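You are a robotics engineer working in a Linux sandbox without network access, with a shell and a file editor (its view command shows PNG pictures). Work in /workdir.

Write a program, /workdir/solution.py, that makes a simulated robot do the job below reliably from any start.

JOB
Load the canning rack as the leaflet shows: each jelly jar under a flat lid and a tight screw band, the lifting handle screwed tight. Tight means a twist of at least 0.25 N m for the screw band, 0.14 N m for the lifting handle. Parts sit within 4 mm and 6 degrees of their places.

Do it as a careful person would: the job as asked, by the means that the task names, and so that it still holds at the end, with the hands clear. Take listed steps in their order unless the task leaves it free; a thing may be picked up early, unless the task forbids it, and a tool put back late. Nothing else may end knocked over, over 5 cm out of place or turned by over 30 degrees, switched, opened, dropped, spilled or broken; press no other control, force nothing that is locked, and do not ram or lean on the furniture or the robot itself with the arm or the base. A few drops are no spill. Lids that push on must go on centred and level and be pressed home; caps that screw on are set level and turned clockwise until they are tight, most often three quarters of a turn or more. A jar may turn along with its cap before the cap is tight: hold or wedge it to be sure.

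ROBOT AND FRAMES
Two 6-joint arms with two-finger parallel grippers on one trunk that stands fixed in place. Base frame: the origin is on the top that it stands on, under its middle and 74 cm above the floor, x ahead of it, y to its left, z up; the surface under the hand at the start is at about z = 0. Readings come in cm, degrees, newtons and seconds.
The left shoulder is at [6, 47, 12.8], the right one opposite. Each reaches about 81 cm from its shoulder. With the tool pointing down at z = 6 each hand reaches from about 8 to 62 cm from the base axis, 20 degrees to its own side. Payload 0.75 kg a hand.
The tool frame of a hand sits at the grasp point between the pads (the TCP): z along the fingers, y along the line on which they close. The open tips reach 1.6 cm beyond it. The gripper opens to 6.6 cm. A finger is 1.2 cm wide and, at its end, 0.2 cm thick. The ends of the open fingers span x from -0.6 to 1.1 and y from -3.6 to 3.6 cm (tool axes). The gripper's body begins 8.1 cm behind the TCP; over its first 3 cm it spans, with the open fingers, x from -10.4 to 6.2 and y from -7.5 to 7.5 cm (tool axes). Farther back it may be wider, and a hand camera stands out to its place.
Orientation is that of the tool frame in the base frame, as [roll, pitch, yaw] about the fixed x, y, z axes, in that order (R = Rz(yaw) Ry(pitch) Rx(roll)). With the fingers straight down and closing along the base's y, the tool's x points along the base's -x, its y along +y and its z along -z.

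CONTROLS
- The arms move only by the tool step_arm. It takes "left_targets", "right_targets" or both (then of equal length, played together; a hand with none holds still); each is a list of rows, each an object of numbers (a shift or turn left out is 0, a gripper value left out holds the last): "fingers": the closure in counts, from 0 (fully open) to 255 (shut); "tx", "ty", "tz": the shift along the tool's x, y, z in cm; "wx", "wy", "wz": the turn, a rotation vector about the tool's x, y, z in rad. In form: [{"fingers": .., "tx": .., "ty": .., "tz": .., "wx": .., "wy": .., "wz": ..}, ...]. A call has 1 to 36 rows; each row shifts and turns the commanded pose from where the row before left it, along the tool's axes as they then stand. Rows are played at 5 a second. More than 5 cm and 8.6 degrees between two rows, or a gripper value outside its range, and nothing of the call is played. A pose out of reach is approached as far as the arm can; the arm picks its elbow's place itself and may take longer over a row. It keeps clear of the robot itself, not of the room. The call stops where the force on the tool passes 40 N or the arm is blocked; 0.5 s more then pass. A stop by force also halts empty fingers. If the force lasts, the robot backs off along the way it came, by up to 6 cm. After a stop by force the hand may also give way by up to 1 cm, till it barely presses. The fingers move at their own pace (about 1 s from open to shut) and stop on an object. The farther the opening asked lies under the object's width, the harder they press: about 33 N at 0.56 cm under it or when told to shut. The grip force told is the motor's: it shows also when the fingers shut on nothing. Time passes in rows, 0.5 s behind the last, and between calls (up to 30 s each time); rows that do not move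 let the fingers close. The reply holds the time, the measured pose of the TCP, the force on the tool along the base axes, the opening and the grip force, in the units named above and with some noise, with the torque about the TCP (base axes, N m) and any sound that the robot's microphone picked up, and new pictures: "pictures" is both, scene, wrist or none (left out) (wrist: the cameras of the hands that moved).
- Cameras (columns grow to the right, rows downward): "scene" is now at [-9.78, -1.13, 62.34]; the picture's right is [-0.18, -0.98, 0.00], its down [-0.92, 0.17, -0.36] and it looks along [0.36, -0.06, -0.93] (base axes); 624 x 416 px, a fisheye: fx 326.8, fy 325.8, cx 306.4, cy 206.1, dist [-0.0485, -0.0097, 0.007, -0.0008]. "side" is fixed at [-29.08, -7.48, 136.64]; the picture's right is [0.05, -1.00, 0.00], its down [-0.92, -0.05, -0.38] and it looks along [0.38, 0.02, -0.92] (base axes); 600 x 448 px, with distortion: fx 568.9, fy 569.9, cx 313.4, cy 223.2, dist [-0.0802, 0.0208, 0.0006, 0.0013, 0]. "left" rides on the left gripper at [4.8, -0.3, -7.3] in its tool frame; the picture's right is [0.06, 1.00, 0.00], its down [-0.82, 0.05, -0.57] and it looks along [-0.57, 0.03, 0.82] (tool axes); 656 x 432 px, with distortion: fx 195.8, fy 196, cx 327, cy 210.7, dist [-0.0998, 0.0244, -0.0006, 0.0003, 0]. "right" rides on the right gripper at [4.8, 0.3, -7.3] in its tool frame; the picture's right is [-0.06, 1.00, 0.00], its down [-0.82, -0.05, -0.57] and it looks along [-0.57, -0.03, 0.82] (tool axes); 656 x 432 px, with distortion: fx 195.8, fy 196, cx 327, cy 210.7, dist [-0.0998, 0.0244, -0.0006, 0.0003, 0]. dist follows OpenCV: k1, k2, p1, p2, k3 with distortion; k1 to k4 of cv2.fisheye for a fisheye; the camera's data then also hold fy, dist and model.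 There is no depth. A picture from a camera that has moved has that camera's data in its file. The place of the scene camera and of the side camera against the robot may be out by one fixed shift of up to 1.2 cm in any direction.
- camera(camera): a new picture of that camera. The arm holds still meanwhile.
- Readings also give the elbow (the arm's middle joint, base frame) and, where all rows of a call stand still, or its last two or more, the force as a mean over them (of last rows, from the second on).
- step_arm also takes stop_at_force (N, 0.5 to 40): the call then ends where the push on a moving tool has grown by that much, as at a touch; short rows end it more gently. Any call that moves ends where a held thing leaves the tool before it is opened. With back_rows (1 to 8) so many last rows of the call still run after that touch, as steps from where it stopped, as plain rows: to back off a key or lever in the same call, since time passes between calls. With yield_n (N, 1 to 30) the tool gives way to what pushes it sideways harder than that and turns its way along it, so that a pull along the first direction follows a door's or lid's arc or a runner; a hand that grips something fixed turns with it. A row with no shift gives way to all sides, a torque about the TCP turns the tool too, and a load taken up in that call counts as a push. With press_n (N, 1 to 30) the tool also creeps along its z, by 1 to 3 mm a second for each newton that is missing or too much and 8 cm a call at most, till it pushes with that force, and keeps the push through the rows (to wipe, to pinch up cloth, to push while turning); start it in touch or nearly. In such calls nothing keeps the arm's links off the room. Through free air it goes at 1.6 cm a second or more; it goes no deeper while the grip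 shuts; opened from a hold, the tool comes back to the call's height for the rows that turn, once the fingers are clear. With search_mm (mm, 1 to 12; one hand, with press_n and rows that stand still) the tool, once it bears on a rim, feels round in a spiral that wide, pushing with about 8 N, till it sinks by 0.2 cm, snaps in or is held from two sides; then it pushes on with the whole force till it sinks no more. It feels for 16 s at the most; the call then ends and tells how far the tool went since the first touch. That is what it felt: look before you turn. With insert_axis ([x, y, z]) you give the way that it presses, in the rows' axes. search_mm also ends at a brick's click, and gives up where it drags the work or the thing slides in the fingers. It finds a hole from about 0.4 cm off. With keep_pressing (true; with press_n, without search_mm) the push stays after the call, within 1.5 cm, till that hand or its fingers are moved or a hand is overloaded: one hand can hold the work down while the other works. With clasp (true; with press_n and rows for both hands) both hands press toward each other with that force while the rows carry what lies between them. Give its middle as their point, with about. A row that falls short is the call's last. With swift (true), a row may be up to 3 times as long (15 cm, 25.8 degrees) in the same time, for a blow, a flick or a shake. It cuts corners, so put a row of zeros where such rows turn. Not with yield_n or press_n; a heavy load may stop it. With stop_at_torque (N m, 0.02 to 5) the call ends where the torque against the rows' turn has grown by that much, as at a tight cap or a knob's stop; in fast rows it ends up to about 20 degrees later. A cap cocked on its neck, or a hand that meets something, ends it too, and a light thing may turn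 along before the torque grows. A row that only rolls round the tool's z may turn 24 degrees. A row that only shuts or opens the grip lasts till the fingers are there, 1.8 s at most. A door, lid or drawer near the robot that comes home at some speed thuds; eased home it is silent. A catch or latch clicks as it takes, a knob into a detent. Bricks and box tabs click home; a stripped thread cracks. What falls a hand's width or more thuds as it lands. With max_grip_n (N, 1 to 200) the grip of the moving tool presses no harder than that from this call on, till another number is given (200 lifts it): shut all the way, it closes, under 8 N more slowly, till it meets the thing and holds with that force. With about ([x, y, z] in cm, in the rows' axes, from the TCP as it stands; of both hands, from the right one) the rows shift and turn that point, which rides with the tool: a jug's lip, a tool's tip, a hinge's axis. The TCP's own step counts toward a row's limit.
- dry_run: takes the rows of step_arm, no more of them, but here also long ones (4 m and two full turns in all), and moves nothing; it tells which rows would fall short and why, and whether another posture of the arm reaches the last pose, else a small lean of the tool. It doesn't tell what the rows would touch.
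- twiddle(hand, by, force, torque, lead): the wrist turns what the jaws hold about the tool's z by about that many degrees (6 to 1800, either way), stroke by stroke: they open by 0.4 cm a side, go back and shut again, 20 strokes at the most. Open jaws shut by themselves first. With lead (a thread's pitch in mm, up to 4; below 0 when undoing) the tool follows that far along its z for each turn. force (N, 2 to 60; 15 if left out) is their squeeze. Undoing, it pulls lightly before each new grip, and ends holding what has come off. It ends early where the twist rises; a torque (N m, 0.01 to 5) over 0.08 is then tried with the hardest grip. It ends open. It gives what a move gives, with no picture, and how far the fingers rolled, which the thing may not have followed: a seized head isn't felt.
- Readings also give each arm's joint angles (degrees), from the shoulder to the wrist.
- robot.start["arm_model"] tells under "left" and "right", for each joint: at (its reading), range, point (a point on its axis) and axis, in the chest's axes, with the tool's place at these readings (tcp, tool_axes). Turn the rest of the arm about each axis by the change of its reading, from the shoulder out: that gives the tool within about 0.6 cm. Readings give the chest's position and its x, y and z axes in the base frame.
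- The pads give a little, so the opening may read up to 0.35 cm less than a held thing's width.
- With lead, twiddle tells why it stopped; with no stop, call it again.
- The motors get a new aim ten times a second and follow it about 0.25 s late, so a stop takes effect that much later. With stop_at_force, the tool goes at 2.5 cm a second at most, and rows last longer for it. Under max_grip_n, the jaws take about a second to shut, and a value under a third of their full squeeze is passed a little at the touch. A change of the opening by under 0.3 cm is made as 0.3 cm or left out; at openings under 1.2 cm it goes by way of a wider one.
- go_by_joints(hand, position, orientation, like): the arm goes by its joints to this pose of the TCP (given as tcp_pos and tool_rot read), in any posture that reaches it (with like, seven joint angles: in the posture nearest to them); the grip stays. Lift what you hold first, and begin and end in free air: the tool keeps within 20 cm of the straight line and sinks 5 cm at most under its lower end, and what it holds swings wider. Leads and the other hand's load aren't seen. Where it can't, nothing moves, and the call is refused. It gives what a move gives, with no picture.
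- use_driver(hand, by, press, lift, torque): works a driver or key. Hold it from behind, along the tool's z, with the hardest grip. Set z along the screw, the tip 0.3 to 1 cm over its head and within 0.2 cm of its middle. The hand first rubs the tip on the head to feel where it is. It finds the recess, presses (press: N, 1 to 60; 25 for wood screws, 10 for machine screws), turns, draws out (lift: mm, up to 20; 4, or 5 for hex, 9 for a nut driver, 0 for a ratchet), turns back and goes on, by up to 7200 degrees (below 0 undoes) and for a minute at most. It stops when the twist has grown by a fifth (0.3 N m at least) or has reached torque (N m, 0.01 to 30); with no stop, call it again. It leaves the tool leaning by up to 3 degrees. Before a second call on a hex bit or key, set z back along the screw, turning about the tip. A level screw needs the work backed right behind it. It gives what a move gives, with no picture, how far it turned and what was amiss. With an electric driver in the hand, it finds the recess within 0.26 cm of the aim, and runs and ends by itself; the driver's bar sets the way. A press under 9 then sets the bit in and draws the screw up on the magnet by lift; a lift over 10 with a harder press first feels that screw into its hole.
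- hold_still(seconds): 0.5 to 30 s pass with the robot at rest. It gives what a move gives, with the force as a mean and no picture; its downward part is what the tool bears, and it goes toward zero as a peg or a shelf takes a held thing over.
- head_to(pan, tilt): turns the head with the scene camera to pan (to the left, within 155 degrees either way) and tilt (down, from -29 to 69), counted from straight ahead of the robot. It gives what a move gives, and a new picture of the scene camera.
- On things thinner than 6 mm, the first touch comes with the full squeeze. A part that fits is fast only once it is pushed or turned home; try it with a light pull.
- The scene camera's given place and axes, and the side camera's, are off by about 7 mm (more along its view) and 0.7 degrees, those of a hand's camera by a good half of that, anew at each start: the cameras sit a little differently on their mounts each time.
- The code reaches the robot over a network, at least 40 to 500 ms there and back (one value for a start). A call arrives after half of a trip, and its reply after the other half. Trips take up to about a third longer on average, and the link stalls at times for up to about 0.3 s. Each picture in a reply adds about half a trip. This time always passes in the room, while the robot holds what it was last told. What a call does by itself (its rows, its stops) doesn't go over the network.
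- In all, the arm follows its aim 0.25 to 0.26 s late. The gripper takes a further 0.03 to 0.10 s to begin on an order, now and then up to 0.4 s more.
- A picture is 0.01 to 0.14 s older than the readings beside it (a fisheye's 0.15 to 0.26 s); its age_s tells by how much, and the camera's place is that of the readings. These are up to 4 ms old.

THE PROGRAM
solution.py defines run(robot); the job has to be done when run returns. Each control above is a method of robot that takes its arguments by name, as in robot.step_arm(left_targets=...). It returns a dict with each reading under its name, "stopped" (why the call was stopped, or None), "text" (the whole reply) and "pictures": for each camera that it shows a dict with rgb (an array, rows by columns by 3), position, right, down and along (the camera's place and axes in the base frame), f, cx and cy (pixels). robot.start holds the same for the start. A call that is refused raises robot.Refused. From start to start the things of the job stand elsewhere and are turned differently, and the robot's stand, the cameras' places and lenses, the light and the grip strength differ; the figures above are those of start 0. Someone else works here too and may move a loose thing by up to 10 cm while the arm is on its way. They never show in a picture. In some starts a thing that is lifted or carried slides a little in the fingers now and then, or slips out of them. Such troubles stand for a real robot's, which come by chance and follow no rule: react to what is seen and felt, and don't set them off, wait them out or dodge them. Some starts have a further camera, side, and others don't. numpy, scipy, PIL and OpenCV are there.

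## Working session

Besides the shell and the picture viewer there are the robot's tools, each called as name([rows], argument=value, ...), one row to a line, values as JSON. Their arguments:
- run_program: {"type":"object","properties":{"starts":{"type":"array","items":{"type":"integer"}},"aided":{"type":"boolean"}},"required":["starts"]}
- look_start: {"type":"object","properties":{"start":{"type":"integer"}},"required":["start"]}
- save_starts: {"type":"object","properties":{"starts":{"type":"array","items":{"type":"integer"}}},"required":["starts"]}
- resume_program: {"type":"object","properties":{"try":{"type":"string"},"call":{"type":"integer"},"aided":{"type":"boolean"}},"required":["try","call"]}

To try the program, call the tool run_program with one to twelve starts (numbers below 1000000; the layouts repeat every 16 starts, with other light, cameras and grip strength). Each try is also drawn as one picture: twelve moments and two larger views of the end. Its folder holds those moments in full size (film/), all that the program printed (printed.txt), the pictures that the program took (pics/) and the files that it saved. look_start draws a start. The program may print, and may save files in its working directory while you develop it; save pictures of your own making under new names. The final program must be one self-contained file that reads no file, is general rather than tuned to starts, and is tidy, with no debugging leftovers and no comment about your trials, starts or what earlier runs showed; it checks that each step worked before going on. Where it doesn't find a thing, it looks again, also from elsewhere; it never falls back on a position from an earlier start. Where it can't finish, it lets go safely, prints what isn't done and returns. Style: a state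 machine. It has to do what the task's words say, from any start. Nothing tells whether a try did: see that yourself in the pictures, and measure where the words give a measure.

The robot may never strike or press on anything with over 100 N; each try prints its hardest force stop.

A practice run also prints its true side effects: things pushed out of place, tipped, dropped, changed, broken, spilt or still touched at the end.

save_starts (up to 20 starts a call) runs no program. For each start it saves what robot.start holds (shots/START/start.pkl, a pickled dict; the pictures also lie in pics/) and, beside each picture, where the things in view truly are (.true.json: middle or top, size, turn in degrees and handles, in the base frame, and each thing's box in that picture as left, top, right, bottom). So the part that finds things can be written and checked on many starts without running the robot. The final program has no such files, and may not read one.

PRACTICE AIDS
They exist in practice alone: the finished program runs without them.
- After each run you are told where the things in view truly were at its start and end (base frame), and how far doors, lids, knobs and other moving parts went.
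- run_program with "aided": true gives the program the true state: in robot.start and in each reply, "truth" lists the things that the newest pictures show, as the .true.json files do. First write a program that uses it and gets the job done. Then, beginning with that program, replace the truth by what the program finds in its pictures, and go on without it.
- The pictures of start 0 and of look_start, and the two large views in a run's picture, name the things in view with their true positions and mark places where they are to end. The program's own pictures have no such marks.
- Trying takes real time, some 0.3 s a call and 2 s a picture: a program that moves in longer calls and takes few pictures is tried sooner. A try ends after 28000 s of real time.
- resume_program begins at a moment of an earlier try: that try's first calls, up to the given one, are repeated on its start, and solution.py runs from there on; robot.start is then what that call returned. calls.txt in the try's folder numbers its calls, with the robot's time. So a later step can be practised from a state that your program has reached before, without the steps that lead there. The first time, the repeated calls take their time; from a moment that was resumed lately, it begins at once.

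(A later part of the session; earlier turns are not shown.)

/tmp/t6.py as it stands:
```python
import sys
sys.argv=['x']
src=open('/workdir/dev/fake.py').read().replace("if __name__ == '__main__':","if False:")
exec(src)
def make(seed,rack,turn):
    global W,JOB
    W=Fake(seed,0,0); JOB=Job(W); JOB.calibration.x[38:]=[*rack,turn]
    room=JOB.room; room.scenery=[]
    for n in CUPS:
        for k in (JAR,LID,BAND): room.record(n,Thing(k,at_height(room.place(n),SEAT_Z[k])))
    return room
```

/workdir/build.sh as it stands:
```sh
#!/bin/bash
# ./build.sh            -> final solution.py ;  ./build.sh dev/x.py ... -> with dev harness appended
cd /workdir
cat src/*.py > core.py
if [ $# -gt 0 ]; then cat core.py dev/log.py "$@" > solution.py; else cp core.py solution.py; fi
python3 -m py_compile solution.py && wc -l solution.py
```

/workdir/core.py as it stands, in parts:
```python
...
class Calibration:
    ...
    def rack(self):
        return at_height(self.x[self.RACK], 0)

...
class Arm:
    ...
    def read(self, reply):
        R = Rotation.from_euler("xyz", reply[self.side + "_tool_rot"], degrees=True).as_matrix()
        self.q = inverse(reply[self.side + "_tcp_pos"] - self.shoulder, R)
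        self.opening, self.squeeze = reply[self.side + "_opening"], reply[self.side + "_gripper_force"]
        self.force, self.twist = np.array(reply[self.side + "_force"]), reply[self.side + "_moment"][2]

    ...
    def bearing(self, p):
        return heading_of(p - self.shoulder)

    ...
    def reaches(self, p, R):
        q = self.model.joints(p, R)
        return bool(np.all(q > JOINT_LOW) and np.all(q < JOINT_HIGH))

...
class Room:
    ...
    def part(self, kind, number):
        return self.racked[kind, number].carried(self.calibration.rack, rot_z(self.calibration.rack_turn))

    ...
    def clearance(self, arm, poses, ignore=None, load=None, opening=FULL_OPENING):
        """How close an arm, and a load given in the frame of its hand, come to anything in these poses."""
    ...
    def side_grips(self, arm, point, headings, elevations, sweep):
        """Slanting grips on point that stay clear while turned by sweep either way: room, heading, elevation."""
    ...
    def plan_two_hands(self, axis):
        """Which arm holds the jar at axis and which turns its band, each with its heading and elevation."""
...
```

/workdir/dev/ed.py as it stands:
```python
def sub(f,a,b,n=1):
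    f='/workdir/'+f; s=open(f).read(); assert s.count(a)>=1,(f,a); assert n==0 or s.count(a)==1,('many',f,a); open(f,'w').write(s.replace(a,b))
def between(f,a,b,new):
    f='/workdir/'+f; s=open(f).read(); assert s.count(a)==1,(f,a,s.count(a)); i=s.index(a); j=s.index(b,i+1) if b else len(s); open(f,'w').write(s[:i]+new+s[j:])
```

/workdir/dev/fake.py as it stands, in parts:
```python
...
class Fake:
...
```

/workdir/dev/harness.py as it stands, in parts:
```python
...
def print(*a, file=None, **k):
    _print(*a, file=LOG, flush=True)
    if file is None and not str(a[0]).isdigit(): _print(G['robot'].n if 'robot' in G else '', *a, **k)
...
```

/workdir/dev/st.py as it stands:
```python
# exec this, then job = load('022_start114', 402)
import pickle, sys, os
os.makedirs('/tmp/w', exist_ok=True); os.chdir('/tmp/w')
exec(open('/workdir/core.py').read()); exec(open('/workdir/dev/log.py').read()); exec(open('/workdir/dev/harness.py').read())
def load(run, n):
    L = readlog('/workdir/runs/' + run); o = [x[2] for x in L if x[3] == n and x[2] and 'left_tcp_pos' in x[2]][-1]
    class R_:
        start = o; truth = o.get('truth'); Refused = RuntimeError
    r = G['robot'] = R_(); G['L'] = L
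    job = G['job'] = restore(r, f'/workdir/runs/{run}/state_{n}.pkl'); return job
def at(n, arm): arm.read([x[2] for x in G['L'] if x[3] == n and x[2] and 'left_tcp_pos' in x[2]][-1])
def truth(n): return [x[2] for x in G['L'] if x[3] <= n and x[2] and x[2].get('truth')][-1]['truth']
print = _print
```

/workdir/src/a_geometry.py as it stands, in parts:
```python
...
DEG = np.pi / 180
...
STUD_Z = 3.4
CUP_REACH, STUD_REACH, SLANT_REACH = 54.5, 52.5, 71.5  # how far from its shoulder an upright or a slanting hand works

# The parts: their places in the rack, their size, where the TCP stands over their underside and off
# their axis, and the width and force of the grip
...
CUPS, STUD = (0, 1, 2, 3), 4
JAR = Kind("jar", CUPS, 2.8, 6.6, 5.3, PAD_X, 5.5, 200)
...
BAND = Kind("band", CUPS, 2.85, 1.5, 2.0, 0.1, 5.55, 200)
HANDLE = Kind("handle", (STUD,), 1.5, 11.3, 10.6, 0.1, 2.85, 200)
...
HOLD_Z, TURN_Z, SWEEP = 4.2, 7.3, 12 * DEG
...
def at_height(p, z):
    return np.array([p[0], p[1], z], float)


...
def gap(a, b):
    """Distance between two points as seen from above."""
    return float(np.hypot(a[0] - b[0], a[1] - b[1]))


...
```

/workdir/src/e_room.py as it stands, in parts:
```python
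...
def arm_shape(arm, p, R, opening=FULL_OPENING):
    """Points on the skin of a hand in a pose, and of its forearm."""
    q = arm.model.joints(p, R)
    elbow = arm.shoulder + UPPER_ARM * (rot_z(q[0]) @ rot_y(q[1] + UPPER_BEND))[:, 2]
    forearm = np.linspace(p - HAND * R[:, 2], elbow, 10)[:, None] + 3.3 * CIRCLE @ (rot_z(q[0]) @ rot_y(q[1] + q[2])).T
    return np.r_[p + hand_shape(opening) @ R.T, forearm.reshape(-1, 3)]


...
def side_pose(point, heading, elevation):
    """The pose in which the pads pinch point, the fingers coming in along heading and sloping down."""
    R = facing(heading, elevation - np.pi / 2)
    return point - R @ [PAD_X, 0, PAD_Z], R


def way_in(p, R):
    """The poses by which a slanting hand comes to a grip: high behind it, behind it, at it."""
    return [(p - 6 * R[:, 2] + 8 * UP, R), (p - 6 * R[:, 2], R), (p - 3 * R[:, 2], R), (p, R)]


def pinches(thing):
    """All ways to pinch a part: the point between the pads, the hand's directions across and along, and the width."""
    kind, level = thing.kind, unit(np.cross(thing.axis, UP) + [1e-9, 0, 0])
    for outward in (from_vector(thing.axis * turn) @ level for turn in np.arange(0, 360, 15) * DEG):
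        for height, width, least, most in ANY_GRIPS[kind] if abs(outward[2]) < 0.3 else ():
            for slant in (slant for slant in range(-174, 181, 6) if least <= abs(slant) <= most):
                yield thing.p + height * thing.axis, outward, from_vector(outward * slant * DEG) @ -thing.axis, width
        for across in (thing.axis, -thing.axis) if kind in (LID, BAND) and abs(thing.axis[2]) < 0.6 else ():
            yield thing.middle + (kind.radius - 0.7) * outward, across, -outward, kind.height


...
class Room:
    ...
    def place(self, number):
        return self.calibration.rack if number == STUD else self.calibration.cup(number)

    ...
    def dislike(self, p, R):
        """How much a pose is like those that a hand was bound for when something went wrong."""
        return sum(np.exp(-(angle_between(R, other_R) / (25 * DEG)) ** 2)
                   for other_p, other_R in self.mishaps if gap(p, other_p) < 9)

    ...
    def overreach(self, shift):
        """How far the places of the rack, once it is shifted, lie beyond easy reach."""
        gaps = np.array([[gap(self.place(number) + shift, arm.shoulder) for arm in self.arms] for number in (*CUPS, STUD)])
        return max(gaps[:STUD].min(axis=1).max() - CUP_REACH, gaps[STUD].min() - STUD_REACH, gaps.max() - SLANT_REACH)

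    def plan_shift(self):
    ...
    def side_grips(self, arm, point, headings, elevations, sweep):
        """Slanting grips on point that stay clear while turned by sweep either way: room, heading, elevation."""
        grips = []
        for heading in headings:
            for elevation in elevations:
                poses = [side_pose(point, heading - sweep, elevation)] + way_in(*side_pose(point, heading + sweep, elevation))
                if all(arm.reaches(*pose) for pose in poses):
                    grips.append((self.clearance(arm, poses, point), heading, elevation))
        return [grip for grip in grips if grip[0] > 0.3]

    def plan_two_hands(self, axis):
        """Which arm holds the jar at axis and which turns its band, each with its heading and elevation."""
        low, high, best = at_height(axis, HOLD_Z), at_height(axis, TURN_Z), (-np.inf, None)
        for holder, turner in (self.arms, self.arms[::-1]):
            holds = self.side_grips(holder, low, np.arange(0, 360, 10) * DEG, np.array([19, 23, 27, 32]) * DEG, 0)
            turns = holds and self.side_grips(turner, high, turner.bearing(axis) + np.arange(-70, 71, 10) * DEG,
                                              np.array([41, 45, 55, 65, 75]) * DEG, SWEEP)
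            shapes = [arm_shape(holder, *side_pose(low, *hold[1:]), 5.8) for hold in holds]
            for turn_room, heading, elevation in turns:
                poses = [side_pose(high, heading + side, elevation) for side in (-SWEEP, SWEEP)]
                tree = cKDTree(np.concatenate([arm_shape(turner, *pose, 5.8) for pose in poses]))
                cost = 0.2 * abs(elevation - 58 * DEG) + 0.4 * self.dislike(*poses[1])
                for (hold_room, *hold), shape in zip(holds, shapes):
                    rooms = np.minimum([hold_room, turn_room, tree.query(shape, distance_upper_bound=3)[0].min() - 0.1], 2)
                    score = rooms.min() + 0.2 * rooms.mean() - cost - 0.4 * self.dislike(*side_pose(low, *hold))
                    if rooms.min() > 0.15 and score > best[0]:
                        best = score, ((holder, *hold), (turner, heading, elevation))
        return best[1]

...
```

```bash
cd /workdir; cat > /tmp/e2.py <<'E'
exec(open('/workdir/dev/ed.py').read())
sub('src/e_room.py','''        """How far the places of the rack, once it is shifted, lie beyond easy reach."""
        gaps = np.array([[gap(self.place(number) + shift, arm.shoulder) for arm in self.arms] for number in (*CUPS, STUD)])
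        return max(gaps[:STUD].min(axis=1).max() - CUP_REACH, gaps[STUD].min() - STUD_REACH, gaps.max() - SLANT_REACH)
''','''        """How far the places of the rack, once it is shifted, lie beyond easy reach or too near the leaflet."""
        places = [self.place(number) + shift for number in (*CUPS, STUD)]
        gaps = np.array([[gap(place, arm.shoulder) for arm in self.arms] for place in places])
        crowding = [SLANT_ROOM + column[2] - gap(place, column) for column in self.scenery if column[3] > 1 for place in places]
        return max(gaps.min(axis=1).max() - CUP_REACH, gaps[STUD].min() - STUD_REACH, gaps.max() - SLANT_REACH, *crowding)
''')
sub('src/a_geometry.py','''an upright or a slanting hand works
''','''an upright or a slanting hand works
SLANT_ROOM = 8.5  # what a slanting hand needs beside a cup
''')
sub('src/e_room.py','''                poses = [side_pose(high, heading + side, elevation) for side in (-SWEEP, SWEEP)]
                tree = cKDTree(np.concatenate([arm_shape(turner, *pose, 5.8) for pose in poses]))
                cost = 0.2 * abs(elevation - 58 * DEG) + 0.4 * self.dislike(*poses[1])
                for (hold_room, *hold), shape in zip(holds, shapes):
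                    rooms = np.minimum([hold_room, turn_room, tree.query(shape, distance_upper_bound=3)[0].min() - 0.1], 2)
''','''                poses = sweep_poses(high, heading, elevation, SWEEP)
                tree = cKDTree(np.concatenate([arm_shape(turner, *pose) for pose in poses]))
                cost = 0.2 * abs(elevation - 58 * DEG) + 0.4 * self.dislike(*poses[-1])
                for (hold_room, *hold), shape in zip(holds, shapes):
                    rooms = np.minimum([hold_room, turn_room, tree.query(shape, distance_upper_bound=2)[0].min()], 2)
''')
sub('src/e_room.py','''                poses = [side_pose(point, heading - sweep, elevation)] + way_in(*side_pose(point, heading + sweep, elevation))
''','''                poses = sweep_poses(point, heading, elevation, sweep)
''')
sub('src/e_room.py','''def pinches(thing):''','''def sweep_poses(point, heading, elevation, sweep):
    """Where a slanting hand ends a sweep round point, and its way in to where it begins."""
    return [side_pose(point, heading - sweep, elevation)] + way_in(*side_pose(point, heading + sweep, elevation))


def pinches(thing):''')
sub('src/e_room.py','''*side_pose(low, *hold[1:]), 5.8) for hold in holds]''','''*side_pose(low, *hold[1:]), JAR.width) for hold in holds]''')
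E
python3 /tmp/e2.py; ./build.sh; (python3 /tmp/t11.py 6; python3 /tmp/t11.py 1002;python3 /tmp/t11.py 2005) > /tmp/o1.txt 2>&1 & (python3 /tmp/t11.py 2003; python3 /tmp/t11.py 2011) > /tmp/o2.txt 2>&1; wait; cat /tmp/o1.txt /tmp/o2.txt | cut -c1-300
```

```text
2282 solution.py
[36.1  13.07  6.26] left e45/19 h270 d 173  0.6 0.6 0.6 [('handle', array([16.63, 28.35,  1.5 ]), array([ 0.84, -0.54,  0.  ]))]
[26.8  13.1   6.26] left e55/19 h0 d  71  0.2 0.2 0.1 [('handle', array([16.63, 28.35,  1.5 ]), array([ 0.84, -0.54,  0.  ]))]
[26.83  3.84  6.26] right e55/19 h50 d 176  0.8 0.7 0.7 [('handle', array([16.63, 28.35,  1.5 ]), array([ 0.84, -0.54,  0.  ]))]
[36.04  3.93  6.26] right e55/19 h90 d 175  0.8 0.7 0.7 [('handle', array([16.63, 28.35,  1.5 ]), array([ 0.84, -0.54,  0.  ]))]
6 L6 OK calls 940 rows 4559 cpu 17 {'relay': 5, 'survey': 2, 'search': 0, 'recover': 0, 'examine': 1, 'fetch_anyhow': 1, 'draw_rack': 0} [31.4  8.5]
       1 HIT tighten_band 3 ('arms', array([26.7, 12.7,  8.4]))
       1 HIT tighten_band 3 ('arms', array([26.6, 12.7,  8.4]))
       1 HIT tighten_band 5 ('arms', array([26.4, 12.4,  9. ]))
NONE [42.26 13.84  6.26] [49.1, 70.8]
left holds [] 
 turns [(0.4, 49, 41), (0.7, 49, 45), (0.4, 59, 41), (0.7, 59, 45), (0.4, 69, 41), (0.8, 69, 45)]
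right holds [] 
 turns [(1.6, -112, 65), (1.6, -112, 75), (0.8, -102, 55), (1.3, -102, 65), (1.5, -102, 75), (0.8, -92, 55), (1.2, -92, 65), (1.5, -92, 75), (0.4, -82, 45), (1.1, -82, 55), (1.3, -82, 65), (1.5, -82, 75), (0.7, -72, 41), (0.8, -72, 45), (1.1, -72, 55), (1.2, -72, 65), (1.5, -72, 75), (1.0, -62, 55),
[('handle', array([19.71, 14.47,  1.5 ]), array([-0.77, -0.63,  0.  ]))]
[34.45 14.4   6.26] left e41/19 h280 d 175  0.7 0.6 0.6 []
[25.37 13.23  6.26] left e55/19 h270 d-178  0.9 0.8 0.8 []
[26.51  4.04  6.26] right e55/19 h50 d 175  0.8 0.7 0.7 []
[35.6   5.4   6.26] right e55/19 h100 d 175  0.8 0.7 0.7 []
2005 L5 FAILED calls 3754 rows 19195 cpu 53 {'relay': 5, 'survey': 23, 'search': 21, 'recover': 20, 'examine': 0, 'fetch_anyhow': 0, 'draw_rack': 1} [30.52  9.24]
       20 choose: no handle is to be seen
       1 Not done: handles: 1 not in place, 1 not tight.
[38.23 14.68  6.26] left e45/19 h250 d-178  0.8 0.7 0.7 [('handle', array([21.06, 32.19,  1.5 ]), array([-0.97,  0.23,  0.  ]))]
[29.91 10.53  6.26] left e55/19 h280 d 177  0.9 0.8 0.8 [('handle', array([21.06, 32.19,  1.5 ]), array([-0.97,  0.23,  0.  ]))]
[34.22  2.34  6.26] right e55/19 h120 d-178  0.9 0.8 0.8 [('handle', array([21.06, 32.19,  1.5 ]), array([-0.97,  0.23,  0.  ]))]
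NONE [42.34  6.57  6.26] [54.4, 64.7]
left holds [] 
 turns [(0.5, 16, 41), (0.7, 16, 45), (0.5, 26, 41), (1.0, 26, 45), (1.2, 26, 55), (0.5, 36, 41), (1.2, 36, 45), (1.6, 36, 55), (0.5, 46, 41), (1.2, 46, 45), (1.7, 46, 55), (0.5, 56, 41), (1.0, 56, 45), (1.3, 56, 55), (0.5, 66, 41), (0.7, 66, 45), (1.2, 66, 55), (0.5, 76, 41), (0.7, 76, 45), (0.9, 7
right holds [] 
 turns [(0.4, -118, 45), (0.9, -118, 55), (1.2, -118, 65), (0.5, -108, 41), (0.7, -108, 45), (1.0, -108, 55), (1.2, -108, 65), (1.5, -108, 75), (0.5, -98, 41), (0.7, -98, 45), (1.2, -98, 55), (1.6, -98, 65), (1.8, -98, 75), (0.5, -88, 41), (1.0, -88, 45), (1.6, -88, 55), (1.7, -88, 65), (1.6, -88, 7
[('handle', array([21.06, 32.19,  1.5 ]), array([-0.97,  0.23,  0.  ]))]
[31.69  5.39  6.26] left e55/19 h280 d-176  0.8 0.7 0.7 [('handle', array([ 20.87, -13.43,   1.5 ]), array([-0.98,  0.22,  0.  ]))]
[22.36  5.59  6.26] left e55/19 h260 d-177  0.9 0.8 0.8 [('handle', array([ 20.87, -13.43,   1.5 ]), array([-0.98,  0.22,  0.  ]))]
[22.29 -3.66  6.26] right e55/27 h100 d 178  0.5 0.4 0.4 [('handle', array([ 20.87, -13.43,   1.5 ]), array([-0.98,  0.22,  0.  ]))]
[31.69 -3.78  6.26] right e55/19 h80 d 177  0.8 0.7 0.7 [('handle', array([ 20.87, -13.43,   1.5 ]), array([-0.98,  0.22,  0.  ]))]
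2011 L11 OK calls 896 rows 4388 cpu 16 {'relay': 3, 'survey': 2, 'search': 0, 'recover': 0, 'examine': 1, 'fetch_anyhow': 1, 'draw_rack': 0} [26.97  0.91]
```

```bash
cd /workdir; cat > /tmp/t13.py <<'E'
exec(open('/tmp/t6.py').read())
w=Fake(6,0,0); room=make(6,w.rack[:2],w.turn); room.scenery=w.scenery; room.things=[t for t in w.things if t.kind is HANDLE]
axis=room.part(BAND,1).p; print(axis); low,high=at_height(axis,HOLD_Z),at_height(axis,TURN_Z)
for holder,turner in (room.arms,room.arms[::-1]):
    print(holder.side)
    turns=room.side_grips(turner, high, turner.bearing(axis) + np.arange(-70, 71, 10) * DEG,np.array([41,45, 55, 65, 75]) * DEG, SWEEP)
    trees=[cKDTree(np.concatenate([arm_shape(turner,*p) for p in sweep_poses(high,h,e,SWEEP)])) for r,h,e in turns]
    for h in range(0,360,10):
        s=''
        for e in (19,23,27,32,37):
            poses=sweep_poses(low,h*DEG,e*DEG,0)
            if not all(holder.reaches(*p) for p in poses): s+=' |        --        '; continue
            r=room.clearance(holder,poses,low); sh=arm_shape(holder,*poses[0],5.5)
            d=[t.query(sh)[0].min() for t in trees]; k=int(np.argmax(d))
            s+=' | %4.1f %3.1f h%4d e%d'%(r,d[k],turns[k][1]/DEG,round(turns[k][2]/DEG))
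        if '.' in s: print('%3d'%h,s)
E
time python3 /tmp/t13.py; ls runs | grep -E '_start(6|102|118|214|310)$'
```

```text
[26.8  13.1   6.25]
left
  0  |  0.7 0.4 h  70 e55 |  0.6 0.3 h  90 e55 |  0.6 0.2 h  90 e55 |  0.6 0.2 h  70 e55 |  0.6 0.2 h  70 e41
 10  |  0.7 0.4 h  80 e55 |  0.6 0.2 h  90 e55 |  0.6 0.2 h  90 e45 |  0.6 0.2 h  80 e55 |  0.6 0.2 h  80 e55
 20  | -1.7 0.4 h  90 e55 | -0.6 0.2 h  90 e55 |  0.1 0.2 h 100 e45 |  0.1 0.2 h  90 e55 |  0.0 0.2 h  90 e41
 30  | -1.6 0.2 h 110 e41 | -0.9 0.2 h 100 e45 | -0.9 0.2 h 110 e45 | -0.9 0.2 h  30 e55 | -0.9 0.2 h 100 e41
 40  | -1.9 0.2 h 110 e41 | -1.9 0.2 h 110 e45 | -1.9 0.2 h 110 e45 | -1.9 0.2 h  40 e55 | -1.9 0.2 h 110 e41
 50  |        --         | -2.6 0.2 h  80 e55 | -2.2 0.1 h 110 e45 | -1.7 0.2 h  50 e55 | -1.6 0.1 h  50 e55
190  |        --         |        --         |        --         | -2.4 0.2 h  90 e55 | -2.4 0.2 h  50 e41
200  | -2.6 0.7 h  20 e41 | -2.6 0.6 h  20 e41 | -1.9 0.4 h  20 e41 | -1.2 0.3 h  20 e41 | -1.1 0.2 h  60 e45
210  | -2.6 0.8 h  30 e55 | -2.3 0.6 h  30 e55 | -2.1 0.4 h  30 e45 | -1.6 0.3 h  30 e41 | -1.0 0.2 h  70 e41
220  | -2.5 0.8 h  40 e55 | -2.6 0.6 h  40 e55 | -2.2 0.4 h  40 e45 | -1.7 0.3 h  40 e41 | -1.6 0.2 h  80 e45
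230  | -1.9 0.8 h  50 e55 | -1.9 0.6 h  50 e55 | -1.9 0.4 h  50 e45 | -1.9 0.3 h  50 e41 | -1.9 0.2 h  90 e41
240  | -0.9 0.8 h  60 e55 | -0.9 0.6 h  60 e55 | -0.9 0.4 h  60 e45 | -0.9 0.2 h  60 e45 | -0.9 0.2 h  30 e45
250  |  0.1 0.8 h  70 e55 |  0.1 0.6 h  70 e55 |  0.1 0.4 h  70 e45 |  0.1 0.3 h  70 e41 |  0.0 0.2 h  40 e45
260  | -0.5 0.8 h  80 e55 | -0.1 0.6 h  80 e55 | -0.0 0.4 h  80 e45 |  0.5 0.2 h  80 e45 |  0.6 0.2 h  50 e45
270  | -1.0 0.8 h  90 e55 | -1.0 0.6 h  90 e55 | -0.4 0.4 h  90 e45 |  0.5 0.3 h  90 e41 |  0.6 0.2 h  60 e45
280  | -1.2 0.7 h 100 e45 | -1.1 0.6 h 100 e45 | -0.4 0.4 h 100 e45 |  0.5 0.3 h 100 e41 |  0.6 0.2 h  30 e55
290  |        --         |        --         | -0.4 0.4 h 110 e45 |  0.5 0.3 h 110 e41 |  0.6 0.2 h  40 e55
310  |        --         |        --         |        --         |  0.6 0.2 h  30 e55 |  0.6 0.2 h  60 e55
320  |  0.7 0.4 h  30 e55 |  0.6 0.3 h  50 e55 |  0.6 0.2 h  50 e55 |  0.6 0.2 h  30 e55 |  0.6 0.2 h  70 e55
330  |  0.7 0.4 h  40 e55 |  0.6 0.3 h  60 e55 |  0.6 0.2 h  60 e55 |  0.6 0.2 h  40 e55 |  0.6 0.2 h  80 e55
340  |  0.7 0.4 h  50 e55 |  0.6 0.3 h  70 e55 |  0.6 0.2 h  70 e55 |  0.6 0.2 h  50 e55 |  0.6 0.2 h  90 e55
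350  |  0.7 0.4 h  60 e55 |  0.6 0.3 h  80 e55 |  0.6 0.2 h  80 e55 |  0.6 0.2 h  60 e55 |  0.6 0.2 h  60 e55
right
 10  | -1.8 0.4 h -98 e65 | -1.4 0.3 h -78 e55 | -0.7 0.3 h -98 e65 |  0.2 0.3 h -78 e75 |        --        
 20  | -1.7 0.4 h -88 e65 | -0.6 0.3 h -68 e55 |  0.1 0.3 h -88 e65 |  0.1 0.3 h -68 e75 |  0.0 0.2 h -68 e75
 30  | -1.6 0.4 h -78 e65 | -0.9 0.3 h -58 e55 | -0.9 0.3 h -78 e65 | -0.9 0.3 h -58 e75 | -0.9 0.2 h -58 e75
 40  | -1.9 0.5 h-128 e55 | -1.9 0.3 h-128 e55 | -1.9 0.3 h -68 e65 | -1.9 0.3 h -48 e75 | -1.9 0.2 h -48 e75
 50  | -2.5 0.8 h-128 e55 | -2.6 0.6 h-128 e55 | -2.2 0.4 h-128 e45 | -1.7 0.3 h -38 e75 | -1.6 0.2 h -38 e75
 60  | -2.6 0.8 h-118 e55 | -2.3 0.6 h-118 e55 | -2.1 0.4 h-118 e45 |        --         |        --        
 80  | -2.6 0.8 h -98 e55 | -2.6 0.6 h -98 e55 |        --         |        --         |        --        
 90  | -2.5 0.8 h -88 e55 | -2.5 0.6 h -88 e55 | -2.3 0.4 h -88 e45 | -2.3 0.3 h   1 e75 | -2.3 0.2 h   1 e75
100  | -2.6 0.8 h -78 e55 | -2.6 0.6 h -78 e55 | -2.6 0.4 h -78 e55 | -2.4 0.3 h  11 e75 | -2.4 0.2 h  11 e75
110  | -2.6 0.8 h -68 e55 | -2.6 0.6 h -68 e55 | -1.9 0.4 h -68 e55 | -1.2 0.3 h -68 e75 | -1.1 0.2 h -28 e41
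120  | -2.6 0.8 h -58 e55 | -2.3 0.6 h -58 e55 | -2.1 0.4 h -58 e41 | -1.6 0.3 h -58 e75 | -1.0 0.2 h -18 e41
130  | -2.6 0.8 h -48 e55 | -2.6 0.6 h -48 e55 | -2.5 0.4 h -48 e55 | -2.4 0.3 h -48 e75 | -1.9 0.2 h  -8 e41
018_start102
020_start102
025_start214
real	0m8.773s
user	0m8.884s
sys	0m0.056s
```

```bash
cd /workdir; cat dev/tight.py | head -40; python3 dev/tight.py 025_start214 2>&1 | tail -20; grep -n -i "tighten" runs/025_start214/verbose.txt | head; cat dev/harness.py | head -80
```

```text
"""per two-hand tightening: true relative turn of band against jar vs. the sweep"""
import sys, re, glob
sys.path.insert(0,'/workdir')
import numpy as np
exec(open('/workdir/dev/log.py').read())
def w(a): return (a+180)%360-180
def go(d):
    L=readlog(d); T=[(n,o['truth']) for name,k,o,n in L if o and o.get('pictures') and o.get('truth')]
    V=open(d+'/verbose.txt').read().split('\n'); eps=[]; cur=None
    for l in V:
        m=re.match(r'(\d+) t=\d+ (\w+)',l)
        if m:
            cur=dict(n0=int(m.group(1)),seq=[],grips=[]) if m.group(2)=='tighten_band' else None
            if cur: eps.append(cur)
        elif cur is not None:
            m=re.search(r'(\d+) two hands turner (\S+) holder (\S+)',l)
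            if m: cur['seq'].append((int(m.group(1)),float(m.group(2)),float(m.group(3))))
            m=re.search(r'measure band \S.*-> band \[([^\]]*)\]',l)
            if m: cur['p']=np.array(m.group(1).split(),float)
            m=re.search(r'grip (\w+) (\S+) (\S+) moved .* M \[([^\]]*)\]',l)
            if m: cur['grips'].append((float(m.group(3)),float(m.group(4).split()[2])))
    for e in eps:
        if not e['seq']: continue
        def at(tr,name):
            c=[t for t in tr if t['name']==name and np.hypot(*(np.array(t['centre'][:2])-e['p'][:2]))<1.5]
            return c[0] if c else None
        ok=[(n,at(tr,'screw band'),at(tr,'homemade jelly jar')) for n,tr in T]; ok=[x for x in ok if x[1] and x[2]]
        b=[x for x in ok if x[0]<e['seq'][0][0]]; a=[x for x in ok if x[0]>e['seq'][-1][0]]
        if not a or not b: continue
        b,a=b[-1],a[0]
        db,dj=-w(a[1]['yaw']-b[1]['yaw']),-w(a[2]['yaw']-b[2]['yaw'])
        print(d[-3:],e['n0'],'steps',len(e['seq']),'sweep',4*len(e['seq']),'band %d jar %d rel %d'%(db,dj,db-dj),'z',b[1]['centre'][2],a[1]['centre'][2],'N',e['grips'][0][0],'base',e['grips'][0][1],' '.join('%.2f/%.2f'%(x[1],-x[2]) for x in e['seq'][-8:]))
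for p in sys.argv[1:]:
    for d in sorted(glob.glob('/workdir/runs/'+p+'_*')): go(d)
343:648 t=1213 tighten_band left band 0
358:691 t=1303 tighten_band left band 1
388:752 t=1424 tighten_band left band 2
410:805 t=1537 tighten_band left band 3
RESUME = None
VERBOSE = True
STOP_AT = None
G = {}
LOG = open('verbose.txt', 'w')
_print = print
def print(*a, file=None, **k):
    _print(*a, file=LOG, flush=True)
    if file is None and not str(a[0]).isdigit(): _print(G['robot'].n if 'robot' in G else '', *a, **k)
NAMES = {'homemade jelly jar': JAR, 'flat lid': LID, 'screw band': BAND, 'lifting handle': HANDLE}
def say(*a):
    if VERBOSE: print('   ', G['robot'].n, *a, file=LOG, flush=True)
def plain(t): return None if t is None else (t.kind.name, t.p.copy(), t.axis.copy(), t.score, t.looks, t.astray)
KIND = {k.name: k for k in (JAR, LID, BAND, HANDLE, RACK)}
def unplain(t):
    if t is None: return None
    x = Thing(KIND[t[0]], t[1], t[2]); x.score, x.looks, x.astray = t[3:]; return x
def freeze(v, job):
    if isinstance(v, Thing): return ('@thing', plain(v), next((i for i, t in enumerate(job.room.things) if t is v), None))
    if isinstance(v, Kind): return ('@kind', v.name)
    if isinstance(v, Arm): return ('@arm', job.arms.index(v))
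    if callable(v) and hasattr(v, '__self__'): return ('@state', v.__name__)
    if isinstance(v, (list, set, tuple)): return ('@' + type(v).__name__, [freeze(x, job) for x in v])
    if isinstance(v, dict): return ('@' + type(v).__name__, [(freeze(a, job), freeze(b, job)) for a, b in v.items()])
    return v
def thaw(v, job, things=None):
    if not (isinstance(v, tuple) and v and isinstance(v[0], str) and v[0][0] == '@'): return v
    t = v[0][1:]
    if t == 'thing': return things[v[2]] if things and v[2] is not None else unplain(v[1])
    if t == 'kind': return KIND[v[1]]
    if t == 'arm': return job.arms[v[1]]
    if t == 'state': return getattr(job, v[1])
    if t in ('dict', 'Counter'): return (dict if t == 'dict' else Counter)({thaw(a, job, things): thaw(b, job, things) for a, b in v[1]})
    return dict(list=list, set=set, tuple=tuple)[t](thaw(x, job, things) for x in v[1])
def snapshot(job):
    f = lambda o, skip: {k: freeze(v, job) for k, v in vars(o).items() if k not in skip and not isinstance(v, View)}
    return dict(job=f(job, ('robot', 'calibration', 'arms', 'room')), room=f(job.room, ('calibration', 'arms')), cal=(job.calibration.x.copy(), job.calibration.P.copy()),
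                arms=[f(a, ('robot', 'model')) for a in job.arms], mounts=[(a.model.mount_p, a.model.mount_R) for a in job.arms], start=G['start'])
def restore(robot, path):
    st = pickle.load(open(path, 'rb')); now = robot.start; robot.start = G['start'] = st['start']; job = Job(robot)
    job.calibration.x, job.calibration.P = st['cal']
    for k, v in st['room'].items(): setattr(job.room, k, thaw(v, job))
    for k, v in st['job'].items(): setattr(job, k, thaw(v, job, job.room.things))
    for a, d, m in zip(job.arms, st['arms'], st['mounts']):
        for k, v in d.items(): setattr(a, k, thaw(v, job))
        a.model.mount_p, a.model.mount_R = m; a.read(now)
    robot.n = int(path.split('_')[-1][:-4]); return job
# ---- hooks
import sys as _sys
def caller(n=2): return _sys._getframe(n).f_code.co_name
def reading(arm, key): return np.array(G['robot'].last[arm.side + '_' + key])
def off_truth(t):
    T = [x for x in G['robot'].truth or [] if NAMES.get(x['name']) is t.kind]
    if not T: return ''
    x = min(T, key=lambda x: np.linalg.norm(x['centre'] - t.middle)); d = t.middle - x['centre']
    return 'err %s tilt %.1f/%.1f%s' % (d, lean(t.axis) / DEG, x['tilt'], ' BIG' if np.hypot(*d[:2]) > 0.4 or abs(d[2]) > 0.5 else '')
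def brief(t): return None if t is None else '%s %s %.2f %s' % (t.kind.name, t.p, t.score, off_truth(t))
def hook(owner, name, after):
    old = getattr(owner, name) if owner else globals()[name]
    def new(*a, **k):
        who, n = caller(), G['robot'].n; before = a[0].p if isinstance(a[0], Arm) else None
        r = old(*a, **k); after(dict(r=r, who=who, calls=G['robot'].n - n, before=before), *a, **k); return r
    if owner: setattr(owner, name, new)
    else: globals()[name] = new
def _look(h, arm):
    v = h['r']; arm.robot.note('view', dict(tag=h['who'], state=G['job'].state.__name__, side=arm.side, p=v.p, R=v.R, tool=(arm.p, arm.R), opening=arm.opening, q=arm.q, x=arm.model.calibration.x.copy(),
                                mount=arm.model.mount(), load=plain(arm.load), number=G['job'].number), None)
hook(Arm, 'look', _look)
def _check(h, arm, view):
    c = arm.model.calibration; arm.robot.note('placed', dict(p=view.p, R=view.R, tool=(arm.p, arm.R), ok=h['r'], x=c.x.copy()), None)
    T = [x['centre'][:2] for x in G['robot'].truth or [] if x['name'] == 'canning rack']
    say('rack', h['r'], c.rack[:2], '%.1f' % (c.rack_turn / DEG), c.rack[:2] - T[0] if T else '')
hook(Arm, 'check_rack', _check)
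hook(Arm, 'settle', lambda h, arm, p, R, *a, **k: say('settle', arm.side, p, 'from', h['before'] - p, 'to', arm.p - p, 'tilt %.1f' % (angle_between(R, arm.R) / DEG), 'calls', h['calls']))
hook(Arm, 'creep', lambda h, arm, p, R, *a, **k: say('creep left %.2f' % h['r'], p, 'miss', arm.p - p, 'F', reading(arm, 'force'), 'calls', h['calls']))
hook(Arm, 'set_fingers', lambda h, arm, opening, **k: opening < 1 and say('grip', arm.side, arm.opening, reading(arm, 'gripper_force'), 'moved', arm.p - h['before'], 'M', reading(arm, 'moment')))
hook(Arm, 'screw', lambda h, arm, axis, roll, force: say('screw q6 %.0f' % (arm.q[5] / DEG), 'off', (arm.p - axis)[:2], 'z %.2f' % arm.p[2], 'f', force, 'F', reading(arm, 'force'), 'twist', arm.twist, 'open', arm.opening))
hook(Arm, 'follow', lambda h, arm, path, rest=0, free=True: rest == 2 and say('two hands turner', arm.twist, 'holder', reading(G['job'].other(arm), 'moment')[2], 'F', reading(arm, 'force')))
hook(None, 'measure', lambda h, view, thing, **k: h['who'] in ('see_part', 'put_in_rack') and say('measure', thing.kind.name, thing.p, '->', brief(h['r'])))
hook(Job, 'spot_again', lambda h, job, arm, thing: say('spot', thing.p, '->', brief(h['r'])))
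```

```bash
cd /workdir; sed -n 343,440p runs/025_start214/verbose.txt | cut -c1-200; python3 dev/tight.py 025 | grep ^214; cat > /tmp/t14.py <<'E'
exec(open('/workdir/dev/st.py').read())
job=load('025_start214',691); room=job.room
print([(t.kind.name,t.p,t.axis) for t in room.things], room.calibration.rack)
for n in CUPS:
    p=room.plan_two_hands(room.part(BAND,n).p); print(n, p and [(x[0].side,round(x[1]/DEG),round(x[2]/DEG)) for x in p])
E
python3 /tmp/t14.py
```

```text
648 t=1213 tighten_band left band 0
    650 rack True [30.64  8.42] 0.2 [-0.76 -0.18]
    650 measure band [35.22 13.04  6.55] -> band [35.2  12.97  6.24] 1.00 err [-0.7  -0.13 -0.01] tilt 0.0/0.0 BIG
    655 settle left [35.83 16.57  5.74] from [-0.03 -0.06  0.18] to [ 0.08 -0.06 -0.07] tilt 0.6 calls 1
    660 creep left -0.11 [35.36 13.91  4.81] miss [-0.07 -0.09 -0.02] F [-8.4  6.2  4.5] calls 5
    662 grip left 5.47 24.5 moved [ 0.01 -0.01  0.01] M [-0.01 -0.04  0.12]
    668 settle right [34.88 10.68 11.07] from [0.04 0.31 0.22] to [ 0.04  0.18 -0.3 ] tilt 0.4 calls 3
    675 creep left -0.00 [35.14 12.57  8.36] miss [0.08 0.09 0.07] F [-11.7 -22.   -1.1] calls 7
    677 grip right 5.55 24.7 moved [-0.2   0.03 -0.07] M [ 0.39 -0.15 -0.09]
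    678 two hands turner 0.34 holder -0.09 F [14.5 25.3  2.3]
    679 two hands turner 0.55 holder -0.2 F [14.9 24.5  1.1]
    680 two hands turner 0.7 holder -0.49 F [12.8 22.  -0.3]
689 t=1296 inspect left band 0
    691 rack True [30.62  8.44] 0.1 [-0.78 -0.06]
    691 measure band [35.21 13.05  6.55] -> band [35.08 12.99  6.24] 1.00 err [-0.82 -0.11 -0.01] tilt 0.0/0.0 BIG
691 t=1303 tighten_band left band 1
    693 rack True [30.65  8.44] 0.1 [-0.75 -0.06]
    693 measure band [26.04 13.03  6.55] -> band [26.04 13.15  6.23] 0.99 err [-0.76 -0.05 -0.02] tilt 0.0/0.0 BIG
    698 settle left [23.28 15.46  5.72] from [-0.07 -0.24  0.3 ] to [ 0.04 -0.15 -0.09] tilt 0.1 calls 1
    703 creep left 0.02 [25.31 13.76  4.81] miss [ 0.01  0.08 -0.07] F [-1.2  8.5  3.2] calls 5
    705 grip left 5.47 25.3 moved [ 0.   -0.04  0.02] M [ 0.08  0.06 -0.08]
    711 settle right [26.02 10.95 10.91] from [-0.14  0.17  0.12] to [ 0.07  0.1  -0.16] tilt 0.3 calls 3
    717 creep left -0.01 [26.03 12.74  8.36] miss [-0.02  0.05  0.02] F [ -5.5 -16.1   0.8] calls 6
    719 grip right 5.55 25.2 moved [0.03 0.05 0.03] M [-0.4   0.06  0.11]
    720 two hands turner 0.41 holder -0.2 F [ 8.1 18.5  2. ]
    721 two hands turner 0.31 holder -0.09 F [ 7.3 19.   1.3]
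    722 two hands turner 0.56 holder -0.33 F [ 7.7 20.5  0.7]
    723 two hands turner 0.41 holder -0.29 F [ 7.7 20.  -0.5]
    726 settle right [26.03 12.74  8.36] from [0.04 0.01 0.  ] to [0.04 0.01 0.  ] tilt 0.5 calls 0
    726 creep left 0.00 [26.03 12.74  8.36] miss [0.04 0.   0.01] F [ -8.2 -18.2  -1.3] calls 0
    728 grip right 5.55 25.0 moved [-0.16  0.06  0.08] M [ 0.39 -0.22 -0.19]
    729 two hands turner 0.3 holder -0.04 F [ 7.  17.9  1.6]
    730 two hands turner 0.42 holder -0.2 F [ 8.4 18.9  2.7]
    731 two hands turner 0.51 holder -0.34 F [ 7.7 20.2  2.1]
    732 two hands turner 0.52 holder -0.46 F [ 4.2 10.6  0.8]
    735 settle right [26.03 12.78  8.3 ] from [-0.08  0.05  0.04] to [-0.08  0.05  0.04] tilt 0.4 calls 0
    735 creep left -0.07 [26.03 12.74  8.36] miss [-0.08  0.09 -0.02] F [ -8.2 -17.9  -0.5] calls 0
    737 grip right 5.59 25.3 moved [-0.   -0.01  0.01] M [ 0.34 -0.11 -0.16]
    738 two hands turner 0.34 holder -0.14 F [ 8.3 19.4  2.5]
    739 two hands turner 0.49 holder -0.33 F [ 9.  18.9  1.9]
    740 two hands turner 0.48 holder -0.36 F [ 7.2 20.3  2.6]
    741 two hands turner 0.54 holder -0.41 F [ 8.6 22.4  0.7]
750 t=1416 inspect left band 1
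    752 rack True [30.61  8.38] 0.4 [-0.69 -0.12]
    752 measure band [25.98 12.94  6.55] -> band [25.95 12.84  6.26] 1.00 err [-0.75 -0.06  0.01] tilt 0.0/0.0 BIG
752 t=1424 tighten_band left band 2
    754 rack True [30.59  8.43] 0.5 [-0.71 -0.07]
    754 measure band [26.03  3.79  6.55] -> band [25.94  3.86  6.2 ] 1.00 err [-0.76 -0.04 -0.05] tilt 0.0/0.0 BIG
    760 settle right [26.6   0.14  5.79] from [-0.2  -0.11 -0.21] to [0.01 0.11 0.03] tilt 0.6 calls 2
    765 creep left -0.02 [26.11  2.92  4.81] miss [-0.02  0.03  0.04] F [-5.  -9.8  4.2] calls 5
    767 grip right 5.47 24.9 moved [-0.03  0.    0.01] M [ 0.24 -0.03  0.  ]
    771 settle left [25.13  5.78 10.76] from [-0.28  0.08 -0.13] to [0.08 0.04 0.02] tilt 0.5 calls 1
    776 creep left 0.01 [25.78  4.23  8.36] miss [-0.13 -0.04 -0.  ] F [-5.7  8.6  1.4] calls 5
    778 grip left 5.55 24.8 moved [0.23 0.09 0.03] M [-0.35 -0.36  0.05]
    779 two hands turner 0.23 holder -0.07 F [-4.4 11.3  1.1]
    780 two hands turner 0.51 holder -0.35 F [-6.6 12.5  0.6]
    781 two hands turner 0.61 holder -0.34 F [-6.2  8.3  0.4]
    782 two hands turner 0.46 holder -0.32 F [-5.6 10.1 -0.4]
    789 settle left [25.8   4.19  8.29] from [ 0.13 -0.    0.04] to [-0.09  0.07 -0.03] tilt 0.4 calls 4
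    789 creep left -0.04 [25.78  4.23  8.36] miss [-0.08  0.02 -0.09] F [ 2.3 -8.3 -3.3] calls 0
    791 grip left 5.55 24.8 moved [ 0.24  0.09 -0.01] M [ 0.4  -0.13  0.14]
    792 two hands turner 0.27 holder -0.26 F [-5.3 11.9 -6.2]
    793 two hands turner 0.53 holder -0.54 F [-8.5 18.9  0.5]
    794 two hands turner 0.58 holder -0.67 F [-7.9 18.7  1.9]
803 t=1531 inspect left band 2
    805 rack True [30.62  8.45] 0.4 [-0.68 -0.05]
    805 measure band [26.05  3.82  6.55] -> band [26.14  3.88  6.2 ] 1.00 err [-0.66 -0.12 -0.05] tilt 0.0/0.0 BIG
805 t=1537 tighten_band left band 3
    807 rack True [30.58  8.41] 0.5 [-0.72 -0.09]
    807 measure band [35.22  3.85  6.55] -> band [35.1   3.77  6.19] 1.00 err [-0.8  -0.03 -0.06] tilt 0.0/0.0 BIG
    813 settle right [34.45  0.06  5.78] from [-0.3  -0.04 -0.25] to [0.07 0.06 0.03] tilt 0.3 calls 2
    818 creep left -0.01 [34.94  2.83  4.81] miss [ 0.03  0.   -0.01] F [ -6.8 -10.4   4.1] calls 5
    820 grip right 5.51 24.4 moved [-0.    0.02  0.02] M [0.18 0.05 0.13]
    823 settle left [35.4   5.89 10.83] from [-0.05 -0.03  0.03] to [-0.05 -0.03  0.03] tilt 0.1 calls 0
    830 creep left 0.06 [35.16  4.18  8.36] miss [-0.1  -0.02  0.1 ] F [-7.8  8.8 -0.7] calls 7
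    832 grip left 5.59 24.7 moved [0.16 0.06 0.01] M [ 0.3   0.37 -0.33]
    833 two hands turner 0.46 holder -0.11 F [-12.4  10.    0.5]
    834 two hands turner 0.42 holder -0.07 F [-11.3  11.   -0.1]
    835 two hands turner 0.51 holder -0.23 F [-11.2   8.3  -1.1]
    836 two hands turner 0.86 holder -0.47 F [-11.7   9.6   0.2]
845 t=1626 inspect left band 3
    847 rack True [30.57  8.4 ] 0.4 [-0.73 -0.1 ]
    847 measure band [35.2   3.84  6.55] -> band [35.26  3.82  6.22] 1.00 err [-0.74 -0.08 -0.03] tilt 0.0/0.0 BIG
847 t=1633 examine left handle 4
    859 anyhow handle [20.53 25.28  1.5 ] 6 ['handle [16.09 28.12  1.01] 0.81 err [-0.58 -0.17 -0.38] tilt 88.9/90.0 BIG axis [ 0.84 -0.55  0.02]']
859 t=1658 fetch_anyhow left handle 4
    859 any grip handle [16.09 28.12  1.5 ] 0.81 err [-0.58 -0.17  0.  ] tilt 90.0/90.0 BIG [ 0.84 -0.55  0.  ] ('left', array([19.5 , 25.89,  2.12]), 'along', array([-0.34,  0.22, -0.91]), 'across', 
    865 shifted [16.09 28.12  1.5 ] -> handle [15.88 28.25  1.5 ] 0.83 err [-0.79 -0.04  0.  ] tilt 90.0/90.0 BIG
    866 settle left [20.51 25.23  5.38] from [ 0.27 -0.21 -0.15] to [-0.    0.06 -0.27] tilt 0.6 calls 1
    872 creep left 0.09 [19.29 26.03  2.12] miss [ 0.07 -0.13  0.04] F [ 1.7 -2.8  5.7] calls 6
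    874 grip left 0.91 24.9 moved [0.02 0.07 0.01] M [-0.11  0.02  0.03]
875 t=1695 lay_down left handle 4
    875 laying [ 3.52 -0.    2.28] [-0.91  0.   -0.41] (0, array([-0.91,  0.  , -0.41]), np.float64(4.138179679877931)) (array([24., 31.,  0.]), np.float64(-146.63551389560422))
    880 held shift [-0.02  0.    0.11] axis [-0.91  0.   -0.42] err [-0.51  0.03 -0.33] tilt 1.1/0.0 BIG
    881 settle left [24.58 31.38  5.37] from [ 0.08 -0.11  0.05] to [ 0.08 -0.11  0.05] tilt 0.3 calls 0
    890 creep left 0.16 [24.58 31.38  3.67] miss [ 0.03 -0.07  0.17] F [3.6 1.8 3.2] calls 9
896 t=1741 fetch left handle 4
    898 spot [24. 31.  0.] -> handle [23.84 30.74  0.  ] 0.86 err [-0.76 -0.06 -0.05] tilt 0.0/0.0 BIG
214 648 steps 3 sweep 12 band 4 jar 1 rel 3 z 7.0 7.0 N 24.5 base 0.12 0.34/0.09 0.55/0.20 0.70/0.49
214 691 steps 12 sweep 48 band 4 jar 1 rel 3 z 7.0 7.0 N 25.3 base -0.08 0.30/0.04 0.42/0.20 0.51/0.34 0.52/0.46 0.34/0.14 0.49/0.33 0.48/0.36 0.54/0.41
214 752 steps 7 sweep 28 band 3 jar 1 rel 2 z 7.0 7.0 N 24.9 base 0.0 0.23/0.07 0.51/0.35 0.61/0.34 0.46/0.32 0.27/0.26 0.53/0.54 0.58/0.67
214 805 steps 4 sweep 16 band 2 jar -1 rel 3 z 7.0 7.0 N 24.4 base 0.13 0.46/0.11 0.42/0.07 0.51/0.23 0.86/0.47
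[('handle', array([15.85, 28.44,  1.5 ]), array([ 0.83, -0.56,  0.  ]))] [30.62  8.44  0.  ]
0 [('left', 260, 19), ('right', 84, 45)]
1 [('left', 0, 19), ('right', 72, 55)]
2 [('right', 100, 19), ('left', -75, 55)]
3 [('right', 80, 19), ('left', -96, 55)]
```

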